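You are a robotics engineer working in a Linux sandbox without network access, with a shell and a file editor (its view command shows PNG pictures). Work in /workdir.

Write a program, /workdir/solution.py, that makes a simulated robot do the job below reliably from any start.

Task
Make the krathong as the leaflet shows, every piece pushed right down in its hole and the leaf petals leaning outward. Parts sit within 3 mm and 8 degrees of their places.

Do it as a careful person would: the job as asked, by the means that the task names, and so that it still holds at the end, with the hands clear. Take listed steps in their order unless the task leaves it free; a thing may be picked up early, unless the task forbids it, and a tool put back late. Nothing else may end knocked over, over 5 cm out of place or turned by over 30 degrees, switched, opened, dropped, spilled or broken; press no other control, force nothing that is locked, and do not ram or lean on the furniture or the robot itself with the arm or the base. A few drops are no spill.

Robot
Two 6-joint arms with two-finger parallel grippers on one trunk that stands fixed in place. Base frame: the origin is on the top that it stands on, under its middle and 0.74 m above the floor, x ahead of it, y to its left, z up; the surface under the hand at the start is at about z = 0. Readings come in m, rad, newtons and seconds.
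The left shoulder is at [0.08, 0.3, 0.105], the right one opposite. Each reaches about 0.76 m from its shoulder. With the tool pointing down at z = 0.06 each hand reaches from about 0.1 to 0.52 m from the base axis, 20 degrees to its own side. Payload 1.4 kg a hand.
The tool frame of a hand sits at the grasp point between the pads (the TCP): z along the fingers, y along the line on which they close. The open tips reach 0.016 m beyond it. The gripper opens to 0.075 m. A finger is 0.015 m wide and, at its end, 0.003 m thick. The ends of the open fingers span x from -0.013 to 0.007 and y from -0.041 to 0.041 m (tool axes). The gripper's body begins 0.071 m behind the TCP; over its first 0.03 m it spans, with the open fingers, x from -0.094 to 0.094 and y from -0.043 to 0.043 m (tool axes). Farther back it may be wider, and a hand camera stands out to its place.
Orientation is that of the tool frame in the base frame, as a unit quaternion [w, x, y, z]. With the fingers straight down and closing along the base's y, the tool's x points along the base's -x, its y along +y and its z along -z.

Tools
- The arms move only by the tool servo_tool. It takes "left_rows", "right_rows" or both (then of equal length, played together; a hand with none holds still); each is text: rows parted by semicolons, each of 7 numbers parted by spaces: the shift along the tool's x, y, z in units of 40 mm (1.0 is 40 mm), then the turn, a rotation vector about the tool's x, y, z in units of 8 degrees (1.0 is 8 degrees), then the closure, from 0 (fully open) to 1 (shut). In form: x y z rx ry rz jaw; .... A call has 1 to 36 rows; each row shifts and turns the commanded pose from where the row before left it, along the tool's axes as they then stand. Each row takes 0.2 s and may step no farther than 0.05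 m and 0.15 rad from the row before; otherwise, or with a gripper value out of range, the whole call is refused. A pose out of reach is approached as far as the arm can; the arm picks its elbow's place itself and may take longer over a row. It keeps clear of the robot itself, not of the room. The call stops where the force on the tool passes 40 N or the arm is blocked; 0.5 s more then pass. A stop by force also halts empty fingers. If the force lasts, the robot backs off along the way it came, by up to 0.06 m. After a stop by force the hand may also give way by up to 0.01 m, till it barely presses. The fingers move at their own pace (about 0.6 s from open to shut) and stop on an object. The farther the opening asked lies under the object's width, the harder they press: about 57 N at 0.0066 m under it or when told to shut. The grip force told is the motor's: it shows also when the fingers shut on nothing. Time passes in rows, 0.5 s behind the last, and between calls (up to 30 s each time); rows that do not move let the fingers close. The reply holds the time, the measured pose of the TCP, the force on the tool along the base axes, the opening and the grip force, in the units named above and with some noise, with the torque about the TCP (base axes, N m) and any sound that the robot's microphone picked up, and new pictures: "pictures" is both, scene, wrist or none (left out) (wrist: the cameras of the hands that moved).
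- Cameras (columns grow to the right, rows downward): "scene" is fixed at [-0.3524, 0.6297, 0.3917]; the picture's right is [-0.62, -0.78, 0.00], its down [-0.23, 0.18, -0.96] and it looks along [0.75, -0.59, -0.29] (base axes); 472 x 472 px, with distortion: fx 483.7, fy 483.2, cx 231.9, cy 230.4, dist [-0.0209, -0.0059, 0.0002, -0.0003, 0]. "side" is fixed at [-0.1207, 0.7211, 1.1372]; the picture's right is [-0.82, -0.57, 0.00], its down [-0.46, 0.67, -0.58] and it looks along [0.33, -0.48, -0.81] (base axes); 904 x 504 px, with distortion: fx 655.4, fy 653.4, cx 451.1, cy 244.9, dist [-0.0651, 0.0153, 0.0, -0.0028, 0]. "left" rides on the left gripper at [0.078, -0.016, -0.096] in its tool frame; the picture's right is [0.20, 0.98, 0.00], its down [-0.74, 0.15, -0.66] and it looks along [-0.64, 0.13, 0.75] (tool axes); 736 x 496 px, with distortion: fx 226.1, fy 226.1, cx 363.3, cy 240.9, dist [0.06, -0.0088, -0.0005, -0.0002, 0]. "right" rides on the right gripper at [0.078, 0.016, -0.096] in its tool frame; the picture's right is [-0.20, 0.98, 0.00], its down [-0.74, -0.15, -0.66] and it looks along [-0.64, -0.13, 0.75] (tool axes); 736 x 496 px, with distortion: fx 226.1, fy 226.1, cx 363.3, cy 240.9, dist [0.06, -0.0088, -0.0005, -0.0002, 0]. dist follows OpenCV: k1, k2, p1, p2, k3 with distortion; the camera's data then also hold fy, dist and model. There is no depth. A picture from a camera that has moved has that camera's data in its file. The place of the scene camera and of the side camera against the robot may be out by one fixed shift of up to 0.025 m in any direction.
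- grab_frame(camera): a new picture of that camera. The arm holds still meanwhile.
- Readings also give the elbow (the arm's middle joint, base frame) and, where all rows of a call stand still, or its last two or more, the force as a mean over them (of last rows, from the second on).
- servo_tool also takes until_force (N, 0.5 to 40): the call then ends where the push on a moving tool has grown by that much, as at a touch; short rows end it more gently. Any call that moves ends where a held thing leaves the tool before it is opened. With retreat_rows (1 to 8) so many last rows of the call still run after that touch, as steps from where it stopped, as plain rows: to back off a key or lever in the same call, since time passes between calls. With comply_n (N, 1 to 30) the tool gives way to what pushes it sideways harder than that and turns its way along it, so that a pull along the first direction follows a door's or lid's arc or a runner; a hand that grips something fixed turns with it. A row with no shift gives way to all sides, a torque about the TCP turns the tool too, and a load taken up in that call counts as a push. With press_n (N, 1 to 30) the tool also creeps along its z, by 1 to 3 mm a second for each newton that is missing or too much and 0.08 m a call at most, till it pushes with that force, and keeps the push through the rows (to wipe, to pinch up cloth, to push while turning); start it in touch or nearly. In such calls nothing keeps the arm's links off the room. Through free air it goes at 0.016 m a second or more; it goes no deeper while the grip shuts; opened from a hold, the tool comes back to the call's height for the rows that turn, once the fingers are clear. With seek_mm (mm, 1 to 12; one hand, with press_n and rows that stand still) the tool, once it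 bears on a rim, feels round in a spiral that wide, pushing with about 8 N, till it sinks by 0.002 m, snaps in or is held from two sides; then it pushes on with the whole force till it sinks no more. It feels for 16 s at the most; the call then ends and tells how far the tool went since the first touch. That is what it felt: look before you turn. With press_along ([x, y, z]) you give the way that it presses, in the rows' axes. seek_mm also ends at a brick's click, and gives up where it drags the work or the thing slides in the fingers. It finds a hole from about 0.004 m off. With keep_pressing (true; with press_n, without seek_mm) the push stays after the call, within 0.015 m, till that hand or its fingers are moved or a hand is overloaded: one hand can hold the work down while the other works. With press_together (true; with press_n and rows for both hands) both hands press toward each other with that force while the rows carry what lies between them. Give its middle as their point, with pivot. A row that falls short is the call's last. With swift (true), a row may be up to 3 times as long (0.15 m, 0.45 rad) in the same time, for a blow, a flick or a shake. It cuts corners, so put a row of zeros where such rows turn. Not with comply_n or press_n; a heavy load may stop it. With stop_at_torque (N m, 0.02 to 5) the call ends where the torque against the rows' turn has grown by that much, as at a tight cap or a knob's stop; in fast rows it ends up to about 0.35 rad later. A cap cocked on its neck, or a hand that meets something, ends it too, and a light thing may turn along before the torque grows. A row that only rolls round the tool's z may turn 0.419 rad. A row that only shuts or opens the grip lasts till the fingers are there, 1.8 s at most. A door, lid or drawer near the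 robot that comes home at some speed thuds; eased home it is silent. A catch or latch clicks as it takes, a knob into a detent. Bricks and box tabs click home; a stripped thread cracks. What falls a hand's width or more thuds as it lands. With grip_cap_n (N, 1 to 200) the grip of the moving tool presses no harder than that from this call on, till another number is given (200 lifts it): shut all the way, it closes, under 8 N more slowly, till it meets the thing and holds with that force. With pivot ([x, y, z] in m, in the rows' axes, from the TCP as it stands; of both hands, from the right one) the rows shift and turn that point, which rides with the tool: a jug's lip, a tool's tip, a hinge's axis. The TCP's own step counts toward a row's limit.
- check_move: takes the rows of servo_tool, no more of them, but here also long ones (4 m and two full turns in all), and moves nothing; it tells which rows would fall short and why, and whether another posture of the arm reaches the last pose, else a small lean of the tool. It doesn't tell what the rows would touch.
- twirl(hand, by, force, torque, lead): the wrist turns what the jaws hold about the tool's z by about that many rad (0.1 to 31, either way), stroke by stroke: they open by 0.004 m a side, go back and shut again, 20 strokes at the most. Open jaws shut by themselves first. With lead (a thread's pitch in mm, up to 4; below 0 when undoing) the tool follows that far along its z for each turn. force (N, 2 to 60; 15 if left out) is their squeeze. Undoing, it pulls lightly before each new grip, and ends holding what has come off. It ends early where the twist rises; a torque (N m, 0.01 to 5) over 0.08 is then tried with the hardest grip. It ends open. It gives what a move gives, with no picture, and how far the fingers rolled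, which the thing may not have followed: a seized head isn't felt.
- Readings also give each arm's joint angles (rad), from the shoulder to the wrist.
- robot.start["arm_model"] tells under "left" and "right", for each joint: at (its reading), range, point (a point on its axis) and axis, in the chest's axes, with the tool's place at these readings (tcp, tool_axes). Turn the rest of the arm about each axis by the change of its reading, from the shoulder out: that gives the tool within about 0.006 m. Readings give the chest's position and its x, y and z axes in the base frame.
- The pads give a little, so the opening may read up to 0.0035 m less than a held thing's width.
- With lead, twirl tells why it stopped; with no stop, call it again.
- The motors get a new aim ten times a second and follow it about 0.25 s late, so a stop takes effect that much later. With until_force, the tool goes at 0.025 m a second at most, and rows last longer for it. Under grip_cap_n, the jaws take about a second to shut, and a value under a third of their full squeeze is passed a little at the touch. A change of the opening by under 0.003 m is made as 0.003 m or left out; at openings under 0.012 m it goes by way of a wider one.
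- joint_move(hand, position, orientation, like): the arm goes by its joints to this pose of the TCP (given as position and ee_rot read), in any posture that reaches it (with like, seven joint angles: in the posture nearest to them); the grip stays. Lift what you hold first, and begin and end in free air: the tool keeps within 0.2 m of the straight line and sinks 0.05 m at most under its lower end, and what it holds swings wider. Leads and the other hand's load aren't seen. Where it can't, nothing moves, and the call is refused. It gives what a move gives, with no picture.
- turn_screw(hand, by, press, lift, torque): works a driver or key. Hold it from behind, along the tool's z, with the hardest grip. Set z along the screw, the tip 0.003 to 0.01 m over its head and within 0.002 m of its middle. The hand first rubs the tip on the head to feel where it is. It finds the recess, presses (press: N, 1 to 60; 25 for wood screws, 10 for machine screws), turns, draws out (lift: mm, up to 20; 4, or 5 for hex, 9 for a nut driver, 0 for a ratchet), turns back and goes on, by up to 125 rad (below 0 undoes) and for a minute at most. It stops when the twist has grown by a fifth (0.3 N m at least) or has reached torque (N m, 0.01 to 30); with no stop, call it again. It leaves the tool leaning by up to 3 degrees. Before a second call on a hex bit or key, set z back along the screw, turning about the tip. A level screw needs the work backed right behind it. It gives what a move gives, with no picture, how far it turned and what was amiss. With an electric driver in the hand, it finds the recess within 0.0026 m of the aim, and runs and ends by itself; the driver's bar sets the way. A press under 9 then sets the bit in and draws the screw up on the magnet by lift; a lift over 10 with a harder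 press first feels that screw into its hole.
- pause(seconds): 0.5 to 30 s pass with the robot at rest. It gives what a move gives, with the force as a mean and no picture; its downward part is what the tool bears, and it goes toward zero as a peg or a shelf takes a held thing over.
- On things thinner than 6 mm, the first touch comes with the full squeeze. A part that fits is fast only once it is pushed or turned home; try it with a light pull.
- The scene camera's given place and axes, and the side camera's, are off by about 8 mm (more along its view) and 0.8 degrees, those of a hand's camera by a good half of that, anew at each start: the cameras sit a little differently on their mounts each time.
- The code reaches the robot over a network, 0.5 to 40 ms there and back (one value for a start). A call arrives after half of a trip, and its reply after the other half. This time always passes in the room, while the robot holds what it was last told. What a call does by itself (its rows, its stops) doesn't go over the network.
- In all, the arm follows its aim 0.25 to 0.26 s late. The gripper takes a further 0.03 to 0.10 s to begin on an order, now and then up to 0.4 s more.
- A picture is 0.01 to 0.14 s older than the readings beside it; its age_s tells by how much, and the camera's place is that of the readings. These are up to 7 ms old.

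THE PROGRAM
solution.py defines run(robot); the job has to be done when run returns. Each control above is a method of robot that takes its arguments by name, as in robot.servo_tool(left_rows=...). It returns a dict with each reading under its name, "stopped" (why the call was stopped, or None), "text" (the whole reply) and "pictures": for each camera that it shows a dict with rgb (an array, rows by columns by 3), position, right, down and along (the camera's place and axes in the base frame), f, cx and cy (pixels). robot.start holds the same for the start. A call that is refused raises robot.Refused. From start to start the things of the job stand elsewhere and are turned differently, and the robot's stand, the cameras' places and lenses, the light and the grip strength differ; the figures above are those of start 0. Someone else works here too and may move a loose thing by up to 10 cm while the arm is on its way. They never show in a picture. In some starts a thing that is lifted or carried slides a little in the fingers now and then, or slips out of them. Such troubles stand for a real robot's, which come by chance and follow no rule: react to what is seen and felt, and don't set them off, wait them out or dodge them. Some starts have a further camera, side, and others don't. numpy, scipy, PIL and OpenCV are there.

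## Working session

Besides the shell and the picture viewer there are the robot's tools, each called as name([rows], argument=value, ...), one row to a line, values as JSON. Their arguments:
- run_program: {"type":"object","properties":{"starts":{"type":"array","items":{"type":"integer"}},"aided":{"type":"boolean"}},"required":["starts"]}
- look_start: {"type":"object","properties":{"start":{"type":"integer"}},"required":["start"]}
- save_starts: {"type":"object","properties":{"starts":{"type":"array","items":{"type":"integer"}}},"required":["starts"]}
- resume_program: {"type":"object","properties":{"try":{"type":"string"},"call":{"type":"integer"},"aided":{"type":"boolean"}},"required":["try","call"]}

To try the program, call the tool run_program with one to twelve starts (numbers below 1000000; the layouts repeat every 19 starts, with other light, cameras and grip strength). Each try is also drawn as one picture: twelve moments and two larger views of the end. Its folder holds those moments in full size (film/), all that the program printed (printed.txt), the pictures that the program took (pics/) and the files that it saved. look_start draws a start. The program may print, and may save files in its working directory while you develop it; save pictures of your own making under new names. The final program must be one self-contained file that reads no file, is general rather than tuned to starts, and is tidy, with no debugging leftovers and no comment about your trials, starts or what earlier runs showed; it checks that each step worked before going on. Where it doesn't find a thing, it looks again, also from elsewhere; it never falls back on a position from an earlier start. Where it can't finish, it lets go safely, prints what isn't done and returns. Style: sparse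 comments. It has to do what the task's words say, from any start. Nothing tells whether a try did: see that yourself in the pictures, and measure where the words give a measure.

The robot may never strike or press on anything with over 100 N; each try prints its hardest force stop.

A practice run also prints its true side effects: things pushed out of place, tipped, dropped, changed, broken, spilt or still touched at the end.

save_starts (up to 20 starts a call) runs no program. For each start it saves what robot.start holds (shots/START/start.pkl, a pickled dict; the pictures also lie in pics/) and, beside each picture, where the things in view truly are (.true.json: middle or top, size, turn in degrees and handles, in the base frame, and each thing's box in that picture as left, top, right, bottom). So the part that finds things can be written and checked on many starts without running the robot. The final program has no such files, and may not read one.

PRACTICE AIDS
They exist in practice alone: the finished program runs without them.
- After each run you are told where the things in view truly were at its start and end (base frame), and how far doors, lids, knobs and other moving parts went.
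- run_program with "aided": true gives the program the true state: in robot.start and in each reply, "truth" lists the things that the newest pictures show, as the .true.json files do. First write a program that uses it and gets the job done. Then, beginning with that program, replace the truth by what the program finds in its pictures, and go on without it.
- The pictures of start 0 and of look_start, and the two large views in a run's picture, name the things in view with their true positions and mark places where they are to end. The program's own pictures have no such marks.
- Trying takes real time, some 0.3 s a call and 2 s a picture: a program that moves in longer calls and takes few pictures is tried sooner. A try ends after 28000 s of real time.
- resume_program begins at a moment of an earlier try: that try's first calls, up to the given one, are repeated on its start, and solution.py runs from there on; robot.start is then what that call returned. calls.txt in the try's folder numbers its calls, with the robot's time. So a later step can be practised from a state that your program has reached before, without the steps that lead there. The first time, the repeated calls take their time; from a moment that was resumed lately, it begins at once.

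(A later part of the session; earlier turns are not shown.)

View /workdir/tmp/m.jpg

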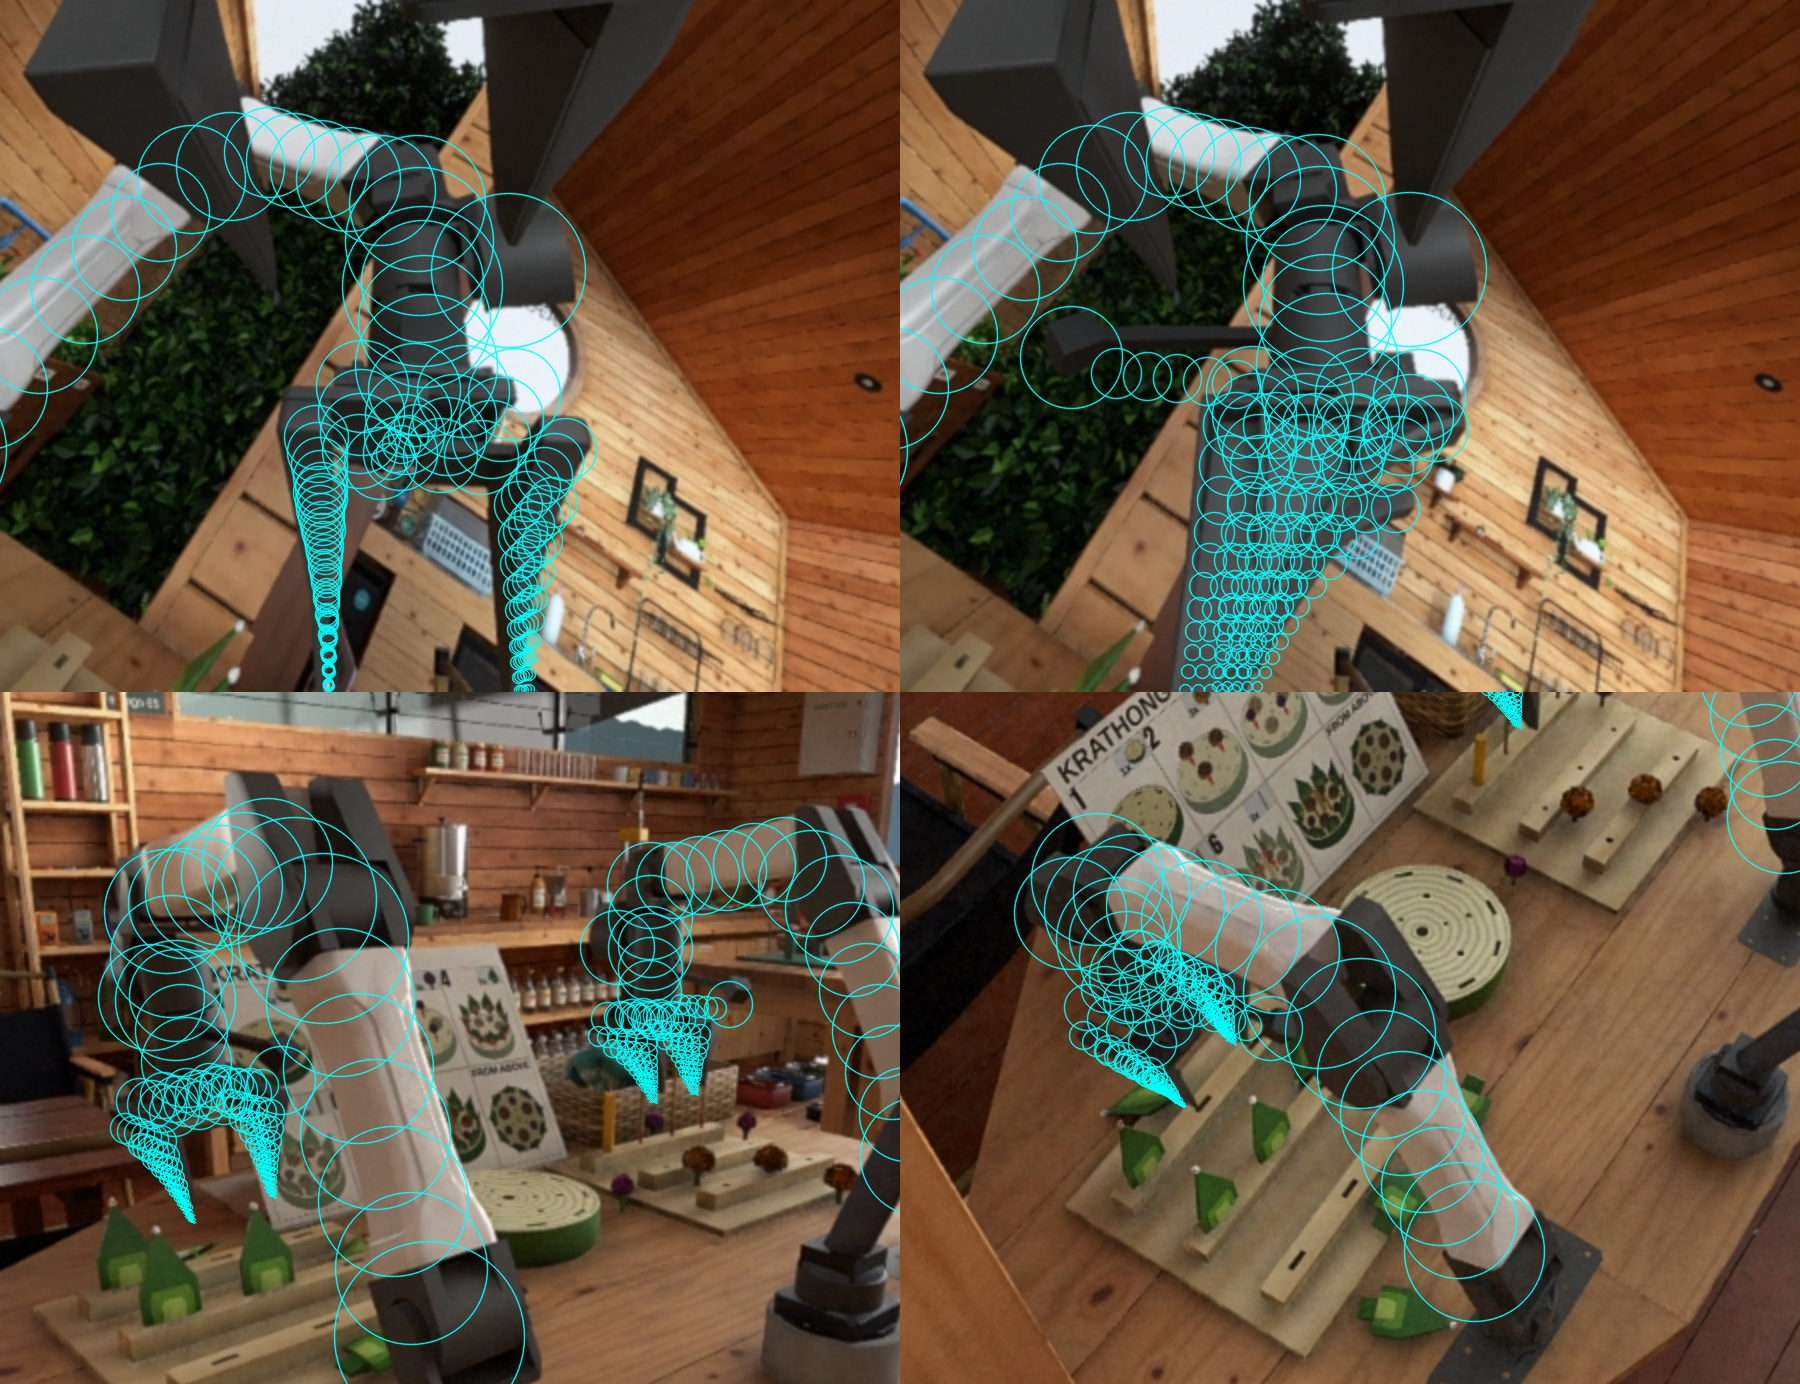

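```bash
cd /workdir; ls; wc -l prog/*.py
```

```text
build
pics
prog
runs
shots
solution.py
src
start0
tmp
  172 prog/a_kin.py
  289 prog/b_fit.py
   60 prog/c_model.py
  252 prog/d_rig.py
  773 total
```

```bash
cd /workdir; cat prog/a_kin.py prog/b_fit.py
```

```text
"""Makes the krathong: finds the pieces with the hand cameras and sets them into the base in the leaflet's order."""
import functools
import itertools
from types import SimpleNamespace

import cv2
import numpy as np
from scipy import ndimage, optimize
from scipy.spatial import ConvexHull, cKDTree
from scipy.spatial.distance import cdist
from scipy.spatial.transform import Rotation

MM = 0.001
DEG = np.pi / 180
EX, EY, EZ = np.eye(3)
SIDE = {'left': 1.0, 'right': -1.0}
RNG = np.random.default_rng(0)


class Setback(Exception):
    """A step did not work; the job looks again and goes on."""


# ---------------------------------------------------------------- poses, one or many at a time

def norm(v):
    return np.linalg.norm(v, axis=-1)


def unit(v):
    v = np.asarray(v, float)
    return v / (norm(v)[..., None] + 1e-12)


def rot(v):
    v = np.asarray(v, float)
    if v.ndim == 1:
        return cv2.Rodrigues(v)[0]
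    return Rotation.from_rotvec(v.reshape(-1, 3)).as_matrix().reshape(v.shape + (3,))


def turn(axis, angle):
    return rot(np.asarray(angle)[..., None] * axis)


def rotvec(R):
    return Rotation.from_matrix(R[..., :3, :3].reshape(-1, 3, 3)).as_rotvec().reshape(R.shape[:-2] + (3,))


def pose(R=np.eye(3), p=(0, 0, 0)):
    T = np.zeros(np.broadcast_shapes(np.shape(R)[:-2], np.shape(p)[:-1]) + (4, 4))
    T[..., :3, :3], T[..., :3, 3], T[..., 3, 3] = R, p, 1
    return T


def inv(T):
    R = T[..., :3, :3].swapaxes(-1, -2)
    return pose(R, -(R @ T[..., :3, 3:])[..., 0])


def apply(T, P):
    shift = T[..., None, :3, 3] if np.ndim(P) > 1 else T[..., :3, 3]
    return np.asarray(P) @ T[..., :3, :3].swapaxes(-1, -2) + shift


def twist(x):
    return pose(rot(x[..., 3:6]), x[..., :3])


def untwist(T):
    return np.concatenate([T[..., :3, 3], rotvec(T)], -1)


def shifted(T, d):
    return pose(T[..., :3, :3], T[..., :3, 3] + d)


def backed(T, d):
    return shifted(T, -d * T[..., :3, 2])


def frame(z, x):
    z = unit(z)
    x = unit(x - z * (x * z).sum(-1, keepdims=True))
    return np.stack(np.broadcast_arrays(x, np.cross(z, x), z), -1)


def polar(a, elevation=0.0):
    a, elevation = np.broadcast_arrays(a, elevation)
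    return np.stack([np.cos(a) * np.cos(elevation), np.sin(a) * np.cos(elevation), np.sin(elevation)], -1)


def wrap(a, period=2 * np.pi):
    return (a + period / 2) % period - period / 2


def heading(v):
    return np.arctan2(v[..., 1], v[..., 0])


def gap(A, B):
    return norm(A[..., :3, 3] - B[..., :3, 3]), norm(rotvec(inv(A) @ B))


def straight(A, B, step):
    """Poses along the line from A, which is left out, to B."""
    far, wide = gap(A, B)
    n = max(1, int(np.ceil(max(far, 0.15 * wide) / step)))
    return A @ twist(np.arange(1, n + 1)[:, None] / n * untwist(inv(A) @ B))


def along(a, b, step):
    n = max(1, int(round(norm(b - a) / step)))
    return a + (b - a) * ((np.arange(n) + 0.5) / n)[:, None]


# ---------------------------------------------------------------- kinematics

Q_LOW = np.array([-2.583, -1.535, 0.45, -1.535, 0.235, -2.059])
Q_HIGH = np.array([3.019, 2.059, 3.054, 1.535, 2.906, 2.059])
UPPER, FORE, FORE_UP, WRIST, HAND, CRANK = 0.264, 0.245, 0.06, 0.074, 0.1664, 0.044
SHOULDER_R, SHOULDER_Z = 0.02, 0.105
TOOL_AT_REST = np.array([[0, 0, 1.0], [0, 1, 0], [-1, 0, 0]])


def foot(hand):
    return np.array([0.06, 0.3 * SIDE[hand], 0.0])


def chain(hand, q):
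    """The tool's pose, and the places of shoulder, elbow, the forearm's two ends and the wrist."""
    s = SIDE[hand]
    R1 = turn(EZ, -s * q[..., 0])
    R3 = R1 @ turn(EY, q[..., 1] + q[..., 2] - np.pi / 2)
    R4 = R3 @ turn(EY, q[..., 3])
    R6 = R4 @ turn(EZ, s * (q[..., 4] - np.pi / 2)) @ turn(EX, -s * q[..., 5])
    shoulder = foot(hand) + R1 @ [SHOULDER_R, 0, SHOULDER_Z]
    elbow = shoulder + R1 @ turn(EY, q[..., 1]) @ [0, 0, UPPER]
    end = elbow + R3 @ [FORE, 0, FORE_UP]
    wrist = end + R4 @ [WRIST, 0, 0]
    tool = pose(R6 @ TOOL_AT_REST, wrist + R6 @ [HAND, 0, -CRANK])
    return tool, np.stack([shoulder, elbow, elbow + R3 @ [FORE_UP, 0, FORE_UP], end, wrist], -2)


def fk(hand, q):
    return chain(hand, q)[0]


def ik(hand, T):
    """Joint angles for tool poses; NaN where they are out of reach."""
    s = SIDE[hand]
    x, z = T[..., :3, 0], T[..., :3, 2]
    w = T[..., :3, 3] - CRANK * x - HAND * z - foot(hand)
    az = heading(w)
    c, n = np.cos(az), np.sin(az)
    pitch = np.arctan2(-z[..., 2], z[..., 0] * c + z[..., 1] * n)
    yaw = np.arcsin(np.clip(z[..., 1] * c - z[..., 0] * n, -1, 1))
    r = norm(w[..., :2]) - SHOULDER_R - WRIST * np.cos(pitch)
    h = w[..., 2] - SHOULDER_Z + WRIST * np.sin(pitch)
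    fore, d = np.hypot(FORE, FORE_UP), np.hypot(r, h)
    with np.errstate(invalid='ignore'):
        q2 = np.arctan2(r, h) - np.arccos((UPPER ** 2 + d ** 2 - fore ** 2) / (2 * UPPER * d))
        q3 = np.arccos((d ** 2 - UPPER ** 2 - fore ** 2) / (2 * UPPER * fore)) + np.arctan2(FORE_UP, FORE)
    up = polar(az, np.pi / 2 - pitch)
    q6 = -s * np.arctan2((x * np.cross(up, z)).sum(-1), -(x * up).sum(-1))
    return np.stack([-s * az, q2, q3, wrap(pitch - (q2 + q3 - np.pi / 2)), np.pi / 2 + s * yaw, q6], -1)


def slack(q):
    """How far the nearest joint is from its limit."""
    return np.nan_to_num(np.minimum(q - Q_LOW, Q_HIGH - q), nan=-1.0).min(-1)


# ---------------------------------------------------------------- shapes

BEVELS = unit([v for v in itertools.product((-1, 0, 1), repeat=3) if any(v)])


class Solid:
    """A convex body."""

    def __init__(self, points, colour=None):
        hull = ConvexHull(points)
        eq = hull.equations
        self.colour, self.points = colour, hull.points[hull.vertices]
        self.planes = eq[np.unique(np.round(eq, 5), axis=0, return_index=True)[1]]
        self.bounds = np.vstack([self.planes, np.c_[BEVELS, -(self.points @ BEVELS.T).max(0)]])
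        self.centre = (self.points.min(0) + self.points.max(0)) / 2
        self.radius = norm(self.points - self.centre).max()
        self.edges = [(*hull.points[np.delete(hull.simplices[i], k)], eq[i, :3], eq[j, :3])
                      for i, near in enumerate(hull.neighbors) for k, j in enumerate(near)
                      if i < j and eq[i, :3] @ eq[j, :3] < 0.9995]

    def distance(self, P):
        return (self.bounds[:, :3] @ P.T + self.bounds[:, 3:]).max(0)

    def crossed(self, eye, P, grow=0.0):
        """Whether the solid lies on the way from the eye to each point."""
        d = P - eye
        t = np.clip(d @ (self.centre - eye) / (d * d).sum(1), 0, 1)
        hit = norm(eye + t[:, None] * d - self.centre) < self.radius + grow
        if hit.any():
            a = self.planes[:, :3] @ eye + self.planes[:, 3] - grow
            b = d[hit] @ self.planes[:, :3].T
            t = -a / np.where(np.abs(b) < 1e-12, 1e-12, b)
            hit[hit] = np.where(b < 0, t, 0).max(1).clip(0) < np.where(b >= 0, t, 1).min(1).clip(None, 1)
        return hit


def box(low, high):
    return np.array(list(itertools.product(*zip(low, high))), float)


def ring(radius, z=0.0, n=16):
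    return radius * polar(2 * np.pi * np.arange(n) / n) + z * EZ


def lathe(profile, n=16):
    return np.vstack([ring(r, z, n) for r, z in profile])


class Shape:
    """Coloured solids, and marks: polygons on their faces, counter-clockwise about the face's normal."""

    def __init__(self, solids, marks=(), step=2.5 * MM):
        self.solids = solids
        self.points = np.vstack([solid.points for solid in solids])
        self.hull = Solid(box(self.points.min(0), self.points.max(0)))
        rows, colours, owner = [], [], []
        for solid in solids:
            for a, b, n1, n2 in solid.edges if solid.colour else ():
                for p in along(a, b, step):
                    rows.append([p, unit(b - a), n1, n2, n1 + n2])
                    colours.append(solid.colour)
                    owner.append(-1)
        for k, (corners, normal, colour) in enumerate(marks):
            for a, b in zip(corners, np.roll(corners, -1, 0)):
                for p in along(a, b, step):
                    rows.append([p, unit(b - a), normal, -normal, np.cross(b - a, normal)])
                    colours.append(colour)
                    owner.append(k)
        self.rows, self.colours, self.owner = np.array(rows).reshape(-1, 5, 3), np.array(colours), np.array(owner)

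    def distance(self, P):
        return np.min([solid.distance(P) for solid in self.solids], 0)

    def crossed(self, eye, P, grow=0.0):
        hit = self.hull.crossed(eye, P, grow)
        if hit.any():
            hit[hit] = np.any([solid.crossed(eye, P[hit], grow) for solid in self.solids], 0)
        return hit

    def outline(self, eye):
        """Points of the contour seen from the eye, with its direction, its outer side, colour and mark."""
        P, tangent, n1, n2, out = self.rows.transpose(1, 0, 2)
        ray = unit(eye - P)
        f1, f2 = (ray * n1).sum(1), (ray * n2).sum(1)
        k = np.flatnonzero(np.where(self.owner < 0, f1 * f2 < 0, f1 > 0.3))
        side = unit(np.cross(tangent[k], ray[k]))
        side *= np.sign((side * out[k]).sum(1))[:, None]
        free = ~self.crossed(eye, P[k] + np.where(self.owner[k, None] >= 0, 3 * MM * ray[k], 0.3 * MM * side))
        for solid in self.solids:
            same = self.colours[k] == solid.colour
            if same.any():
                free[same] &= ~solid.crossed(eye, (P[k] + 0.8 * MM * side - 0.1 * ray[k])[same])
        k = k[free]
        return P[k], tangent[k], side[free], self.colours[k], self.owner[k]


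class Node:
    """A pose under estimation, with what is known of it beforehand. Without a spread it is fixed."""

    def __init__(self, T, spread=None, parent=None):
        self.T, self.prior, self.parent, self.info = T, T, parent, None
        if spread is not None:
            sigma = np.concatenate([np.broadcast_to(s, 3) for s in spread])
            A = np.kron(np.eye(2), T[:3, :3])
            self.info = A.T @ np.diag(sigma ** -2.0) @ A

    def line(self):
        return [self] + (self.parent.line() if self.parent else [])

    def world(self):
        return self.parent.world() @ self.T if self.parent else self.T


class Thing:
    """A shape at a place."""

    def __init__(self, shape, T=np.eye(4), spread=None, parent=None):
        self.shape, self.node = shape, Node(T, spread, parent)

    @property
    def T(self):
        return self.node.world()

    def crossed(self, eye, P, grow=0.0):
        back = inv(self.T)
        return self.shape.crossed(apply(back, eye), apply(back, P), grow)


# ---------------------------------------------------------------- pictures, and fitting shapes to them

class Lens:
    def __init__(self, picture):
        self.f = np.array([picture['f'], picture.get('fy', picture['f'])], float)
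        self.c = np.array([picture['cx'], picture['cy']], float)
        self.dist = np.array(picture.get('dist', np.zeros(5)), float)
        self.K = np.array([[self.f[0], 0, self.c[0]], [0, self.f[1], self.c[1]], [0, 0, 1]])
        self.size = np.array(picture['rgb'].shape[1::-1])

    def project(self, P):
        z = np.maximum(P[..., 2], MM)
        x, y = P[..., 0] / z, P[..., 1] / z
        k1, k2, p1, p2, k3 = self.dist
        r2 = np.minimum(x * x + y * y, 4.5)
        k = 1 + r2 * (k1 + r2 * (k2 + r2 * k3))
        u = x * k + 2 * p1 * x * y + p2 * (r2 + 2 * x * x)
        v = y * k + 2 * p2 * x * y + p1 * (r2 + 2 * y * y)
        return np.stack([u, v], -1) * self.f + self.c

    def rays(self, uv):
        uv = np.asarray(uv, float)
        if not uv.size:
            return np.zeros((0, 3))
        stop = (cv2.TERM_CRITERIA_COUNT, 20, 0)
        xy = cv2.undistortPointsIter(uv.reshape(-1, 1, 2), self.K, self.dist, None, None, stop).reshape(uv.shape)
        return unit(np.concatenate([xy, np.ones_like(xy[..., :1])], -1))

    def covers(self, P, margin=3):
        uv = self.project(P)
        return (P[..., 2] > 0.02) & np.all((uv >= margin) & (uv <= self.size - 1 - margin), -1)


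def sample(image, uv):
    flat = np.clip(uv, -99, 4000).astype(np.float32).reshape(-1, 2)
    grid = np.zeros((len(flat) // 1000 * 1000 + 1000, 2), np.float32)
    grid[:len(flat)] = flat
    out = cv2.remap(image, grid.reshape(-1, 1000, 2), None, cv2.INTER_LINEAR)
    return out.reshape((-1,) + image.shape[2:])[:len(flat)].reshape(uv.shape[:-1] + image.shape[2:])


class View:
    """A picture from a hand's camera, with the pose of that hand and what was in the way."""

    def __init__(self, arm, rgb, others=()):
        self.arm, self.raw, self.others = arm, rgb, list(others)
        self.q, self.width = arm.q, arm.width
        self.renew()

    def renew(self, T=None, spread=(1.5 * MM, 0.25 * DEG)):
        self.node = Node(self.arm.tool(self.q) if T is None else T, spread)
        self.mount = self.arm.mount()
        self.rgb = self.raw * self.arm.gains
        self.blockers = [Thing(gripper(self.width), parent=self.node)] + self.others

    def camera(self):
        return self.node.world() @ self.mount

    def eye(self):
        return self.camera()[:3, 3]

    def pixel(self, P):
        return self.arm.lens.project(apply(inv(self.camera()), P))

    def ray(self, uv):
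        return self.arm.lens.rays(uv) @ self.camera()[:3, :3].T

    def sees(self, P, things=(), grow=MM):
        seen, eye = self.arm.lens.covers(apply(inv(self.camera()), P)), self.eye()
        for thing in itertools.chain(self.blockers, things):
            if seen.any():
                seen[seen] = ~thing.crossed(eye, P[seen], grow)
        return seen


# Mixes of red, green and blue that are higher inside a thing of this colour than around it,
# and the least step across its edge as a part of the brightness. A crease may step either way.
CUES = {'dark': ((-0.5, -0.5, 0), 0.10), 'light': ((0.5, 0.6, -0.4), 0.08), 'green': ((-1, 1.2, -0.2), 0.06),
        'white': ((-0.3, 0, 1), 0.08), 'orange': ((0.35, 0, -1), 0.08), 'purple': ((0.2, -1, 0.6), 0.08),
        'yellow': ((0.35, 0.35, -1), 0.08), 'red': ((0.75, -1, 0.2), 0.05), 'tan': ((0.3, -0.4, -0.5), 0.06),
        'crease': ((0.2, 0.6, 0.2), 0.05)}


def find_edges(rgb, uv, normal, colours, reach):
    """The shift along each normal to the likeliest edge, and a weight for it."""
    s = np.arange(-reach - 2.5, reach + 2.75, 0.5)
    line = uv[:, None] + s[:, None] * normal[:, None]
    side = 0.6 * normal[:, None, ::-1] * [1, -1]
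    profile = (sample(rgb, line + side) + sample(rgb, line - side)) / 2
    mix = np.array([CUES[c][0] for c in colours])
    least = np.array([CUES[c][1] for c in colours])
    level = ndimage.maximum_filter1d(profile[..., :2].mean(-1), 9, axis=1) + 12
    fall = -7 * ndimage.gaussian_filter1d(np.einsum('nsc,nc->ns', profile, mix), 1.3, axis=1, order=1)
    fall = np.where((colours == 'crease')[:, None], np.abs(fall), fall)
    strength = fall / level / least[:, None]
    peak = (fall >= np.roll(fall, 1, 1)) & (fall >= np.roll(fall, -1, 1)) & (np.abs(s) <= reach + 0.5)
    merit = np.where(peak, np.sqrt(strength.clip(0)) * np.exp(-0.5 * (s / reach) ** 2), 0)
    i, k = np.arange(len(uv)), np.argmax(merit, 1).clip(1, len(s) - 2)
    a, b, c = fall[i, k - 1], fall[i, k], fall[i, k + 1]
    shift = s[k] + 0.25 * (a - c) / np.minimum(a - 2 * b + c, -1e-6)
    return shift.clip(-reach - 1, reach + 1), np.where(peak[i, k], (strength[i, k] - 0.8).clip(0, 1), 0)


def match(view, thing, others, reach):
    """Pairs the thing's contour with edges in the picture."""
    T = thing.T
    P, tangent, side, colours, marks = thing.shape.outline(apply(inv(T), view.eye()))
    k = view.sees(apply(T, P), [other for other in others if other is not thing])
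    if not k.any():
        return None
    P, tangent, side, colours, marks = P[k], tangent[k], side[k], colours[k], marks[k]
    uv = view.pixel(apply(T, P))
    normal = unit(view.pixel(apply(T, P + 1e-4 * tangent)) - uv)[:, ::-1] * [1, -1]
    normal *= np.sign(((view.pixel(apply(T, P + 1e-4 * side)) - uv) * normal).sum(1))[:, None]
    shift, weight = find_edges(view.rgb, uv, normal, colours, reach)
    return SimpleNamespace(view=view, thing=thing, P=P, normal=normal, goal=(uv * normal).sum(1) + shift,
                           weight=weight, miss=shift, colours=colours, marks=marks)


def agreement(matches, thing, colours=None, view=None, within=1.2):
    """The part of a thing's contour that lies on an edge, and how many of its points were in sight."""
    hits = [(m.weight * (np.abs(m.miss) < within))[np.isin(m.colours, colours or m.colours)]
            for m in matches if m.thing is thing and view in (None, m.view)]
    hits = np.concatenate(hits + [[]])
    return hits.sum() / max(len(hits), 1), len(hits)


def fit(views, things, others=(), reaches=(8, 5, 3, 2, 2), fixed=()):
    """Moves the free nodes till the things' contours lie on the pictures' edges."""
    nodes = {n: None for item in [*views, *things] for n in item.node.line() if n.info is not None and n not in fixed}
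    slot = {n: slice(6 * k, 6 * k + 6) for k, n in enumerate(nodes)}
    for reach in reaches:
        matches = [m for m in (match(view, thing, others, reach) for view in views for thing in things) if m]
        for scale in (0.8, 0.45, 0.3):
            H, g = np.zeros((6 * len(nodes),) * 2), np.zeros(6 * len(nodes))
            for m in matches:
                W = apply(m.thing.T, m.P)
                at = (m.view.pixel(W + 1e-5 * np.eye(4, 3)[:, None]) * m.normal).sum(-1)
                slope, m.miss = (at[:3] - at[3]).T / 1e-5, m.goal - at[3]
                J = np.zeros((len(W), len(g)))
                for sign, line in ((1, m.thing.node.line()), (-1, m.view.node.line())):
                    for n in line:
                        if n in slot:
                            T = n.world()
                            local = slope @ T[:3, :3]
                            J[:, slot[n]] += sign * np.hstack([local, np.cross(apply(inv(T), W), local)])
                w = m.weight / (1 + (m.miss / (scale * reach)) ** 2) ** 2 / (0.3 * reach) ** 2
                H += J.T @ (J * w[:, None])
                g += J.T @ (w * m.miss)
            for n in nodes:
                H[slot[n], slot[n]] += n.info
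                g[slot[n]] -= n.info @ untwist(inv(n.prior) @ n.T)
            step = np.linalg.solve(H, g)
            for n in nodes:
                n.T = n.T @ twist(step[slot[n]])
    cover = np.linalg.inv(H)
    for n in nodes:
        n.cover = cover[slot[n], slot[n]]
    return matches
```

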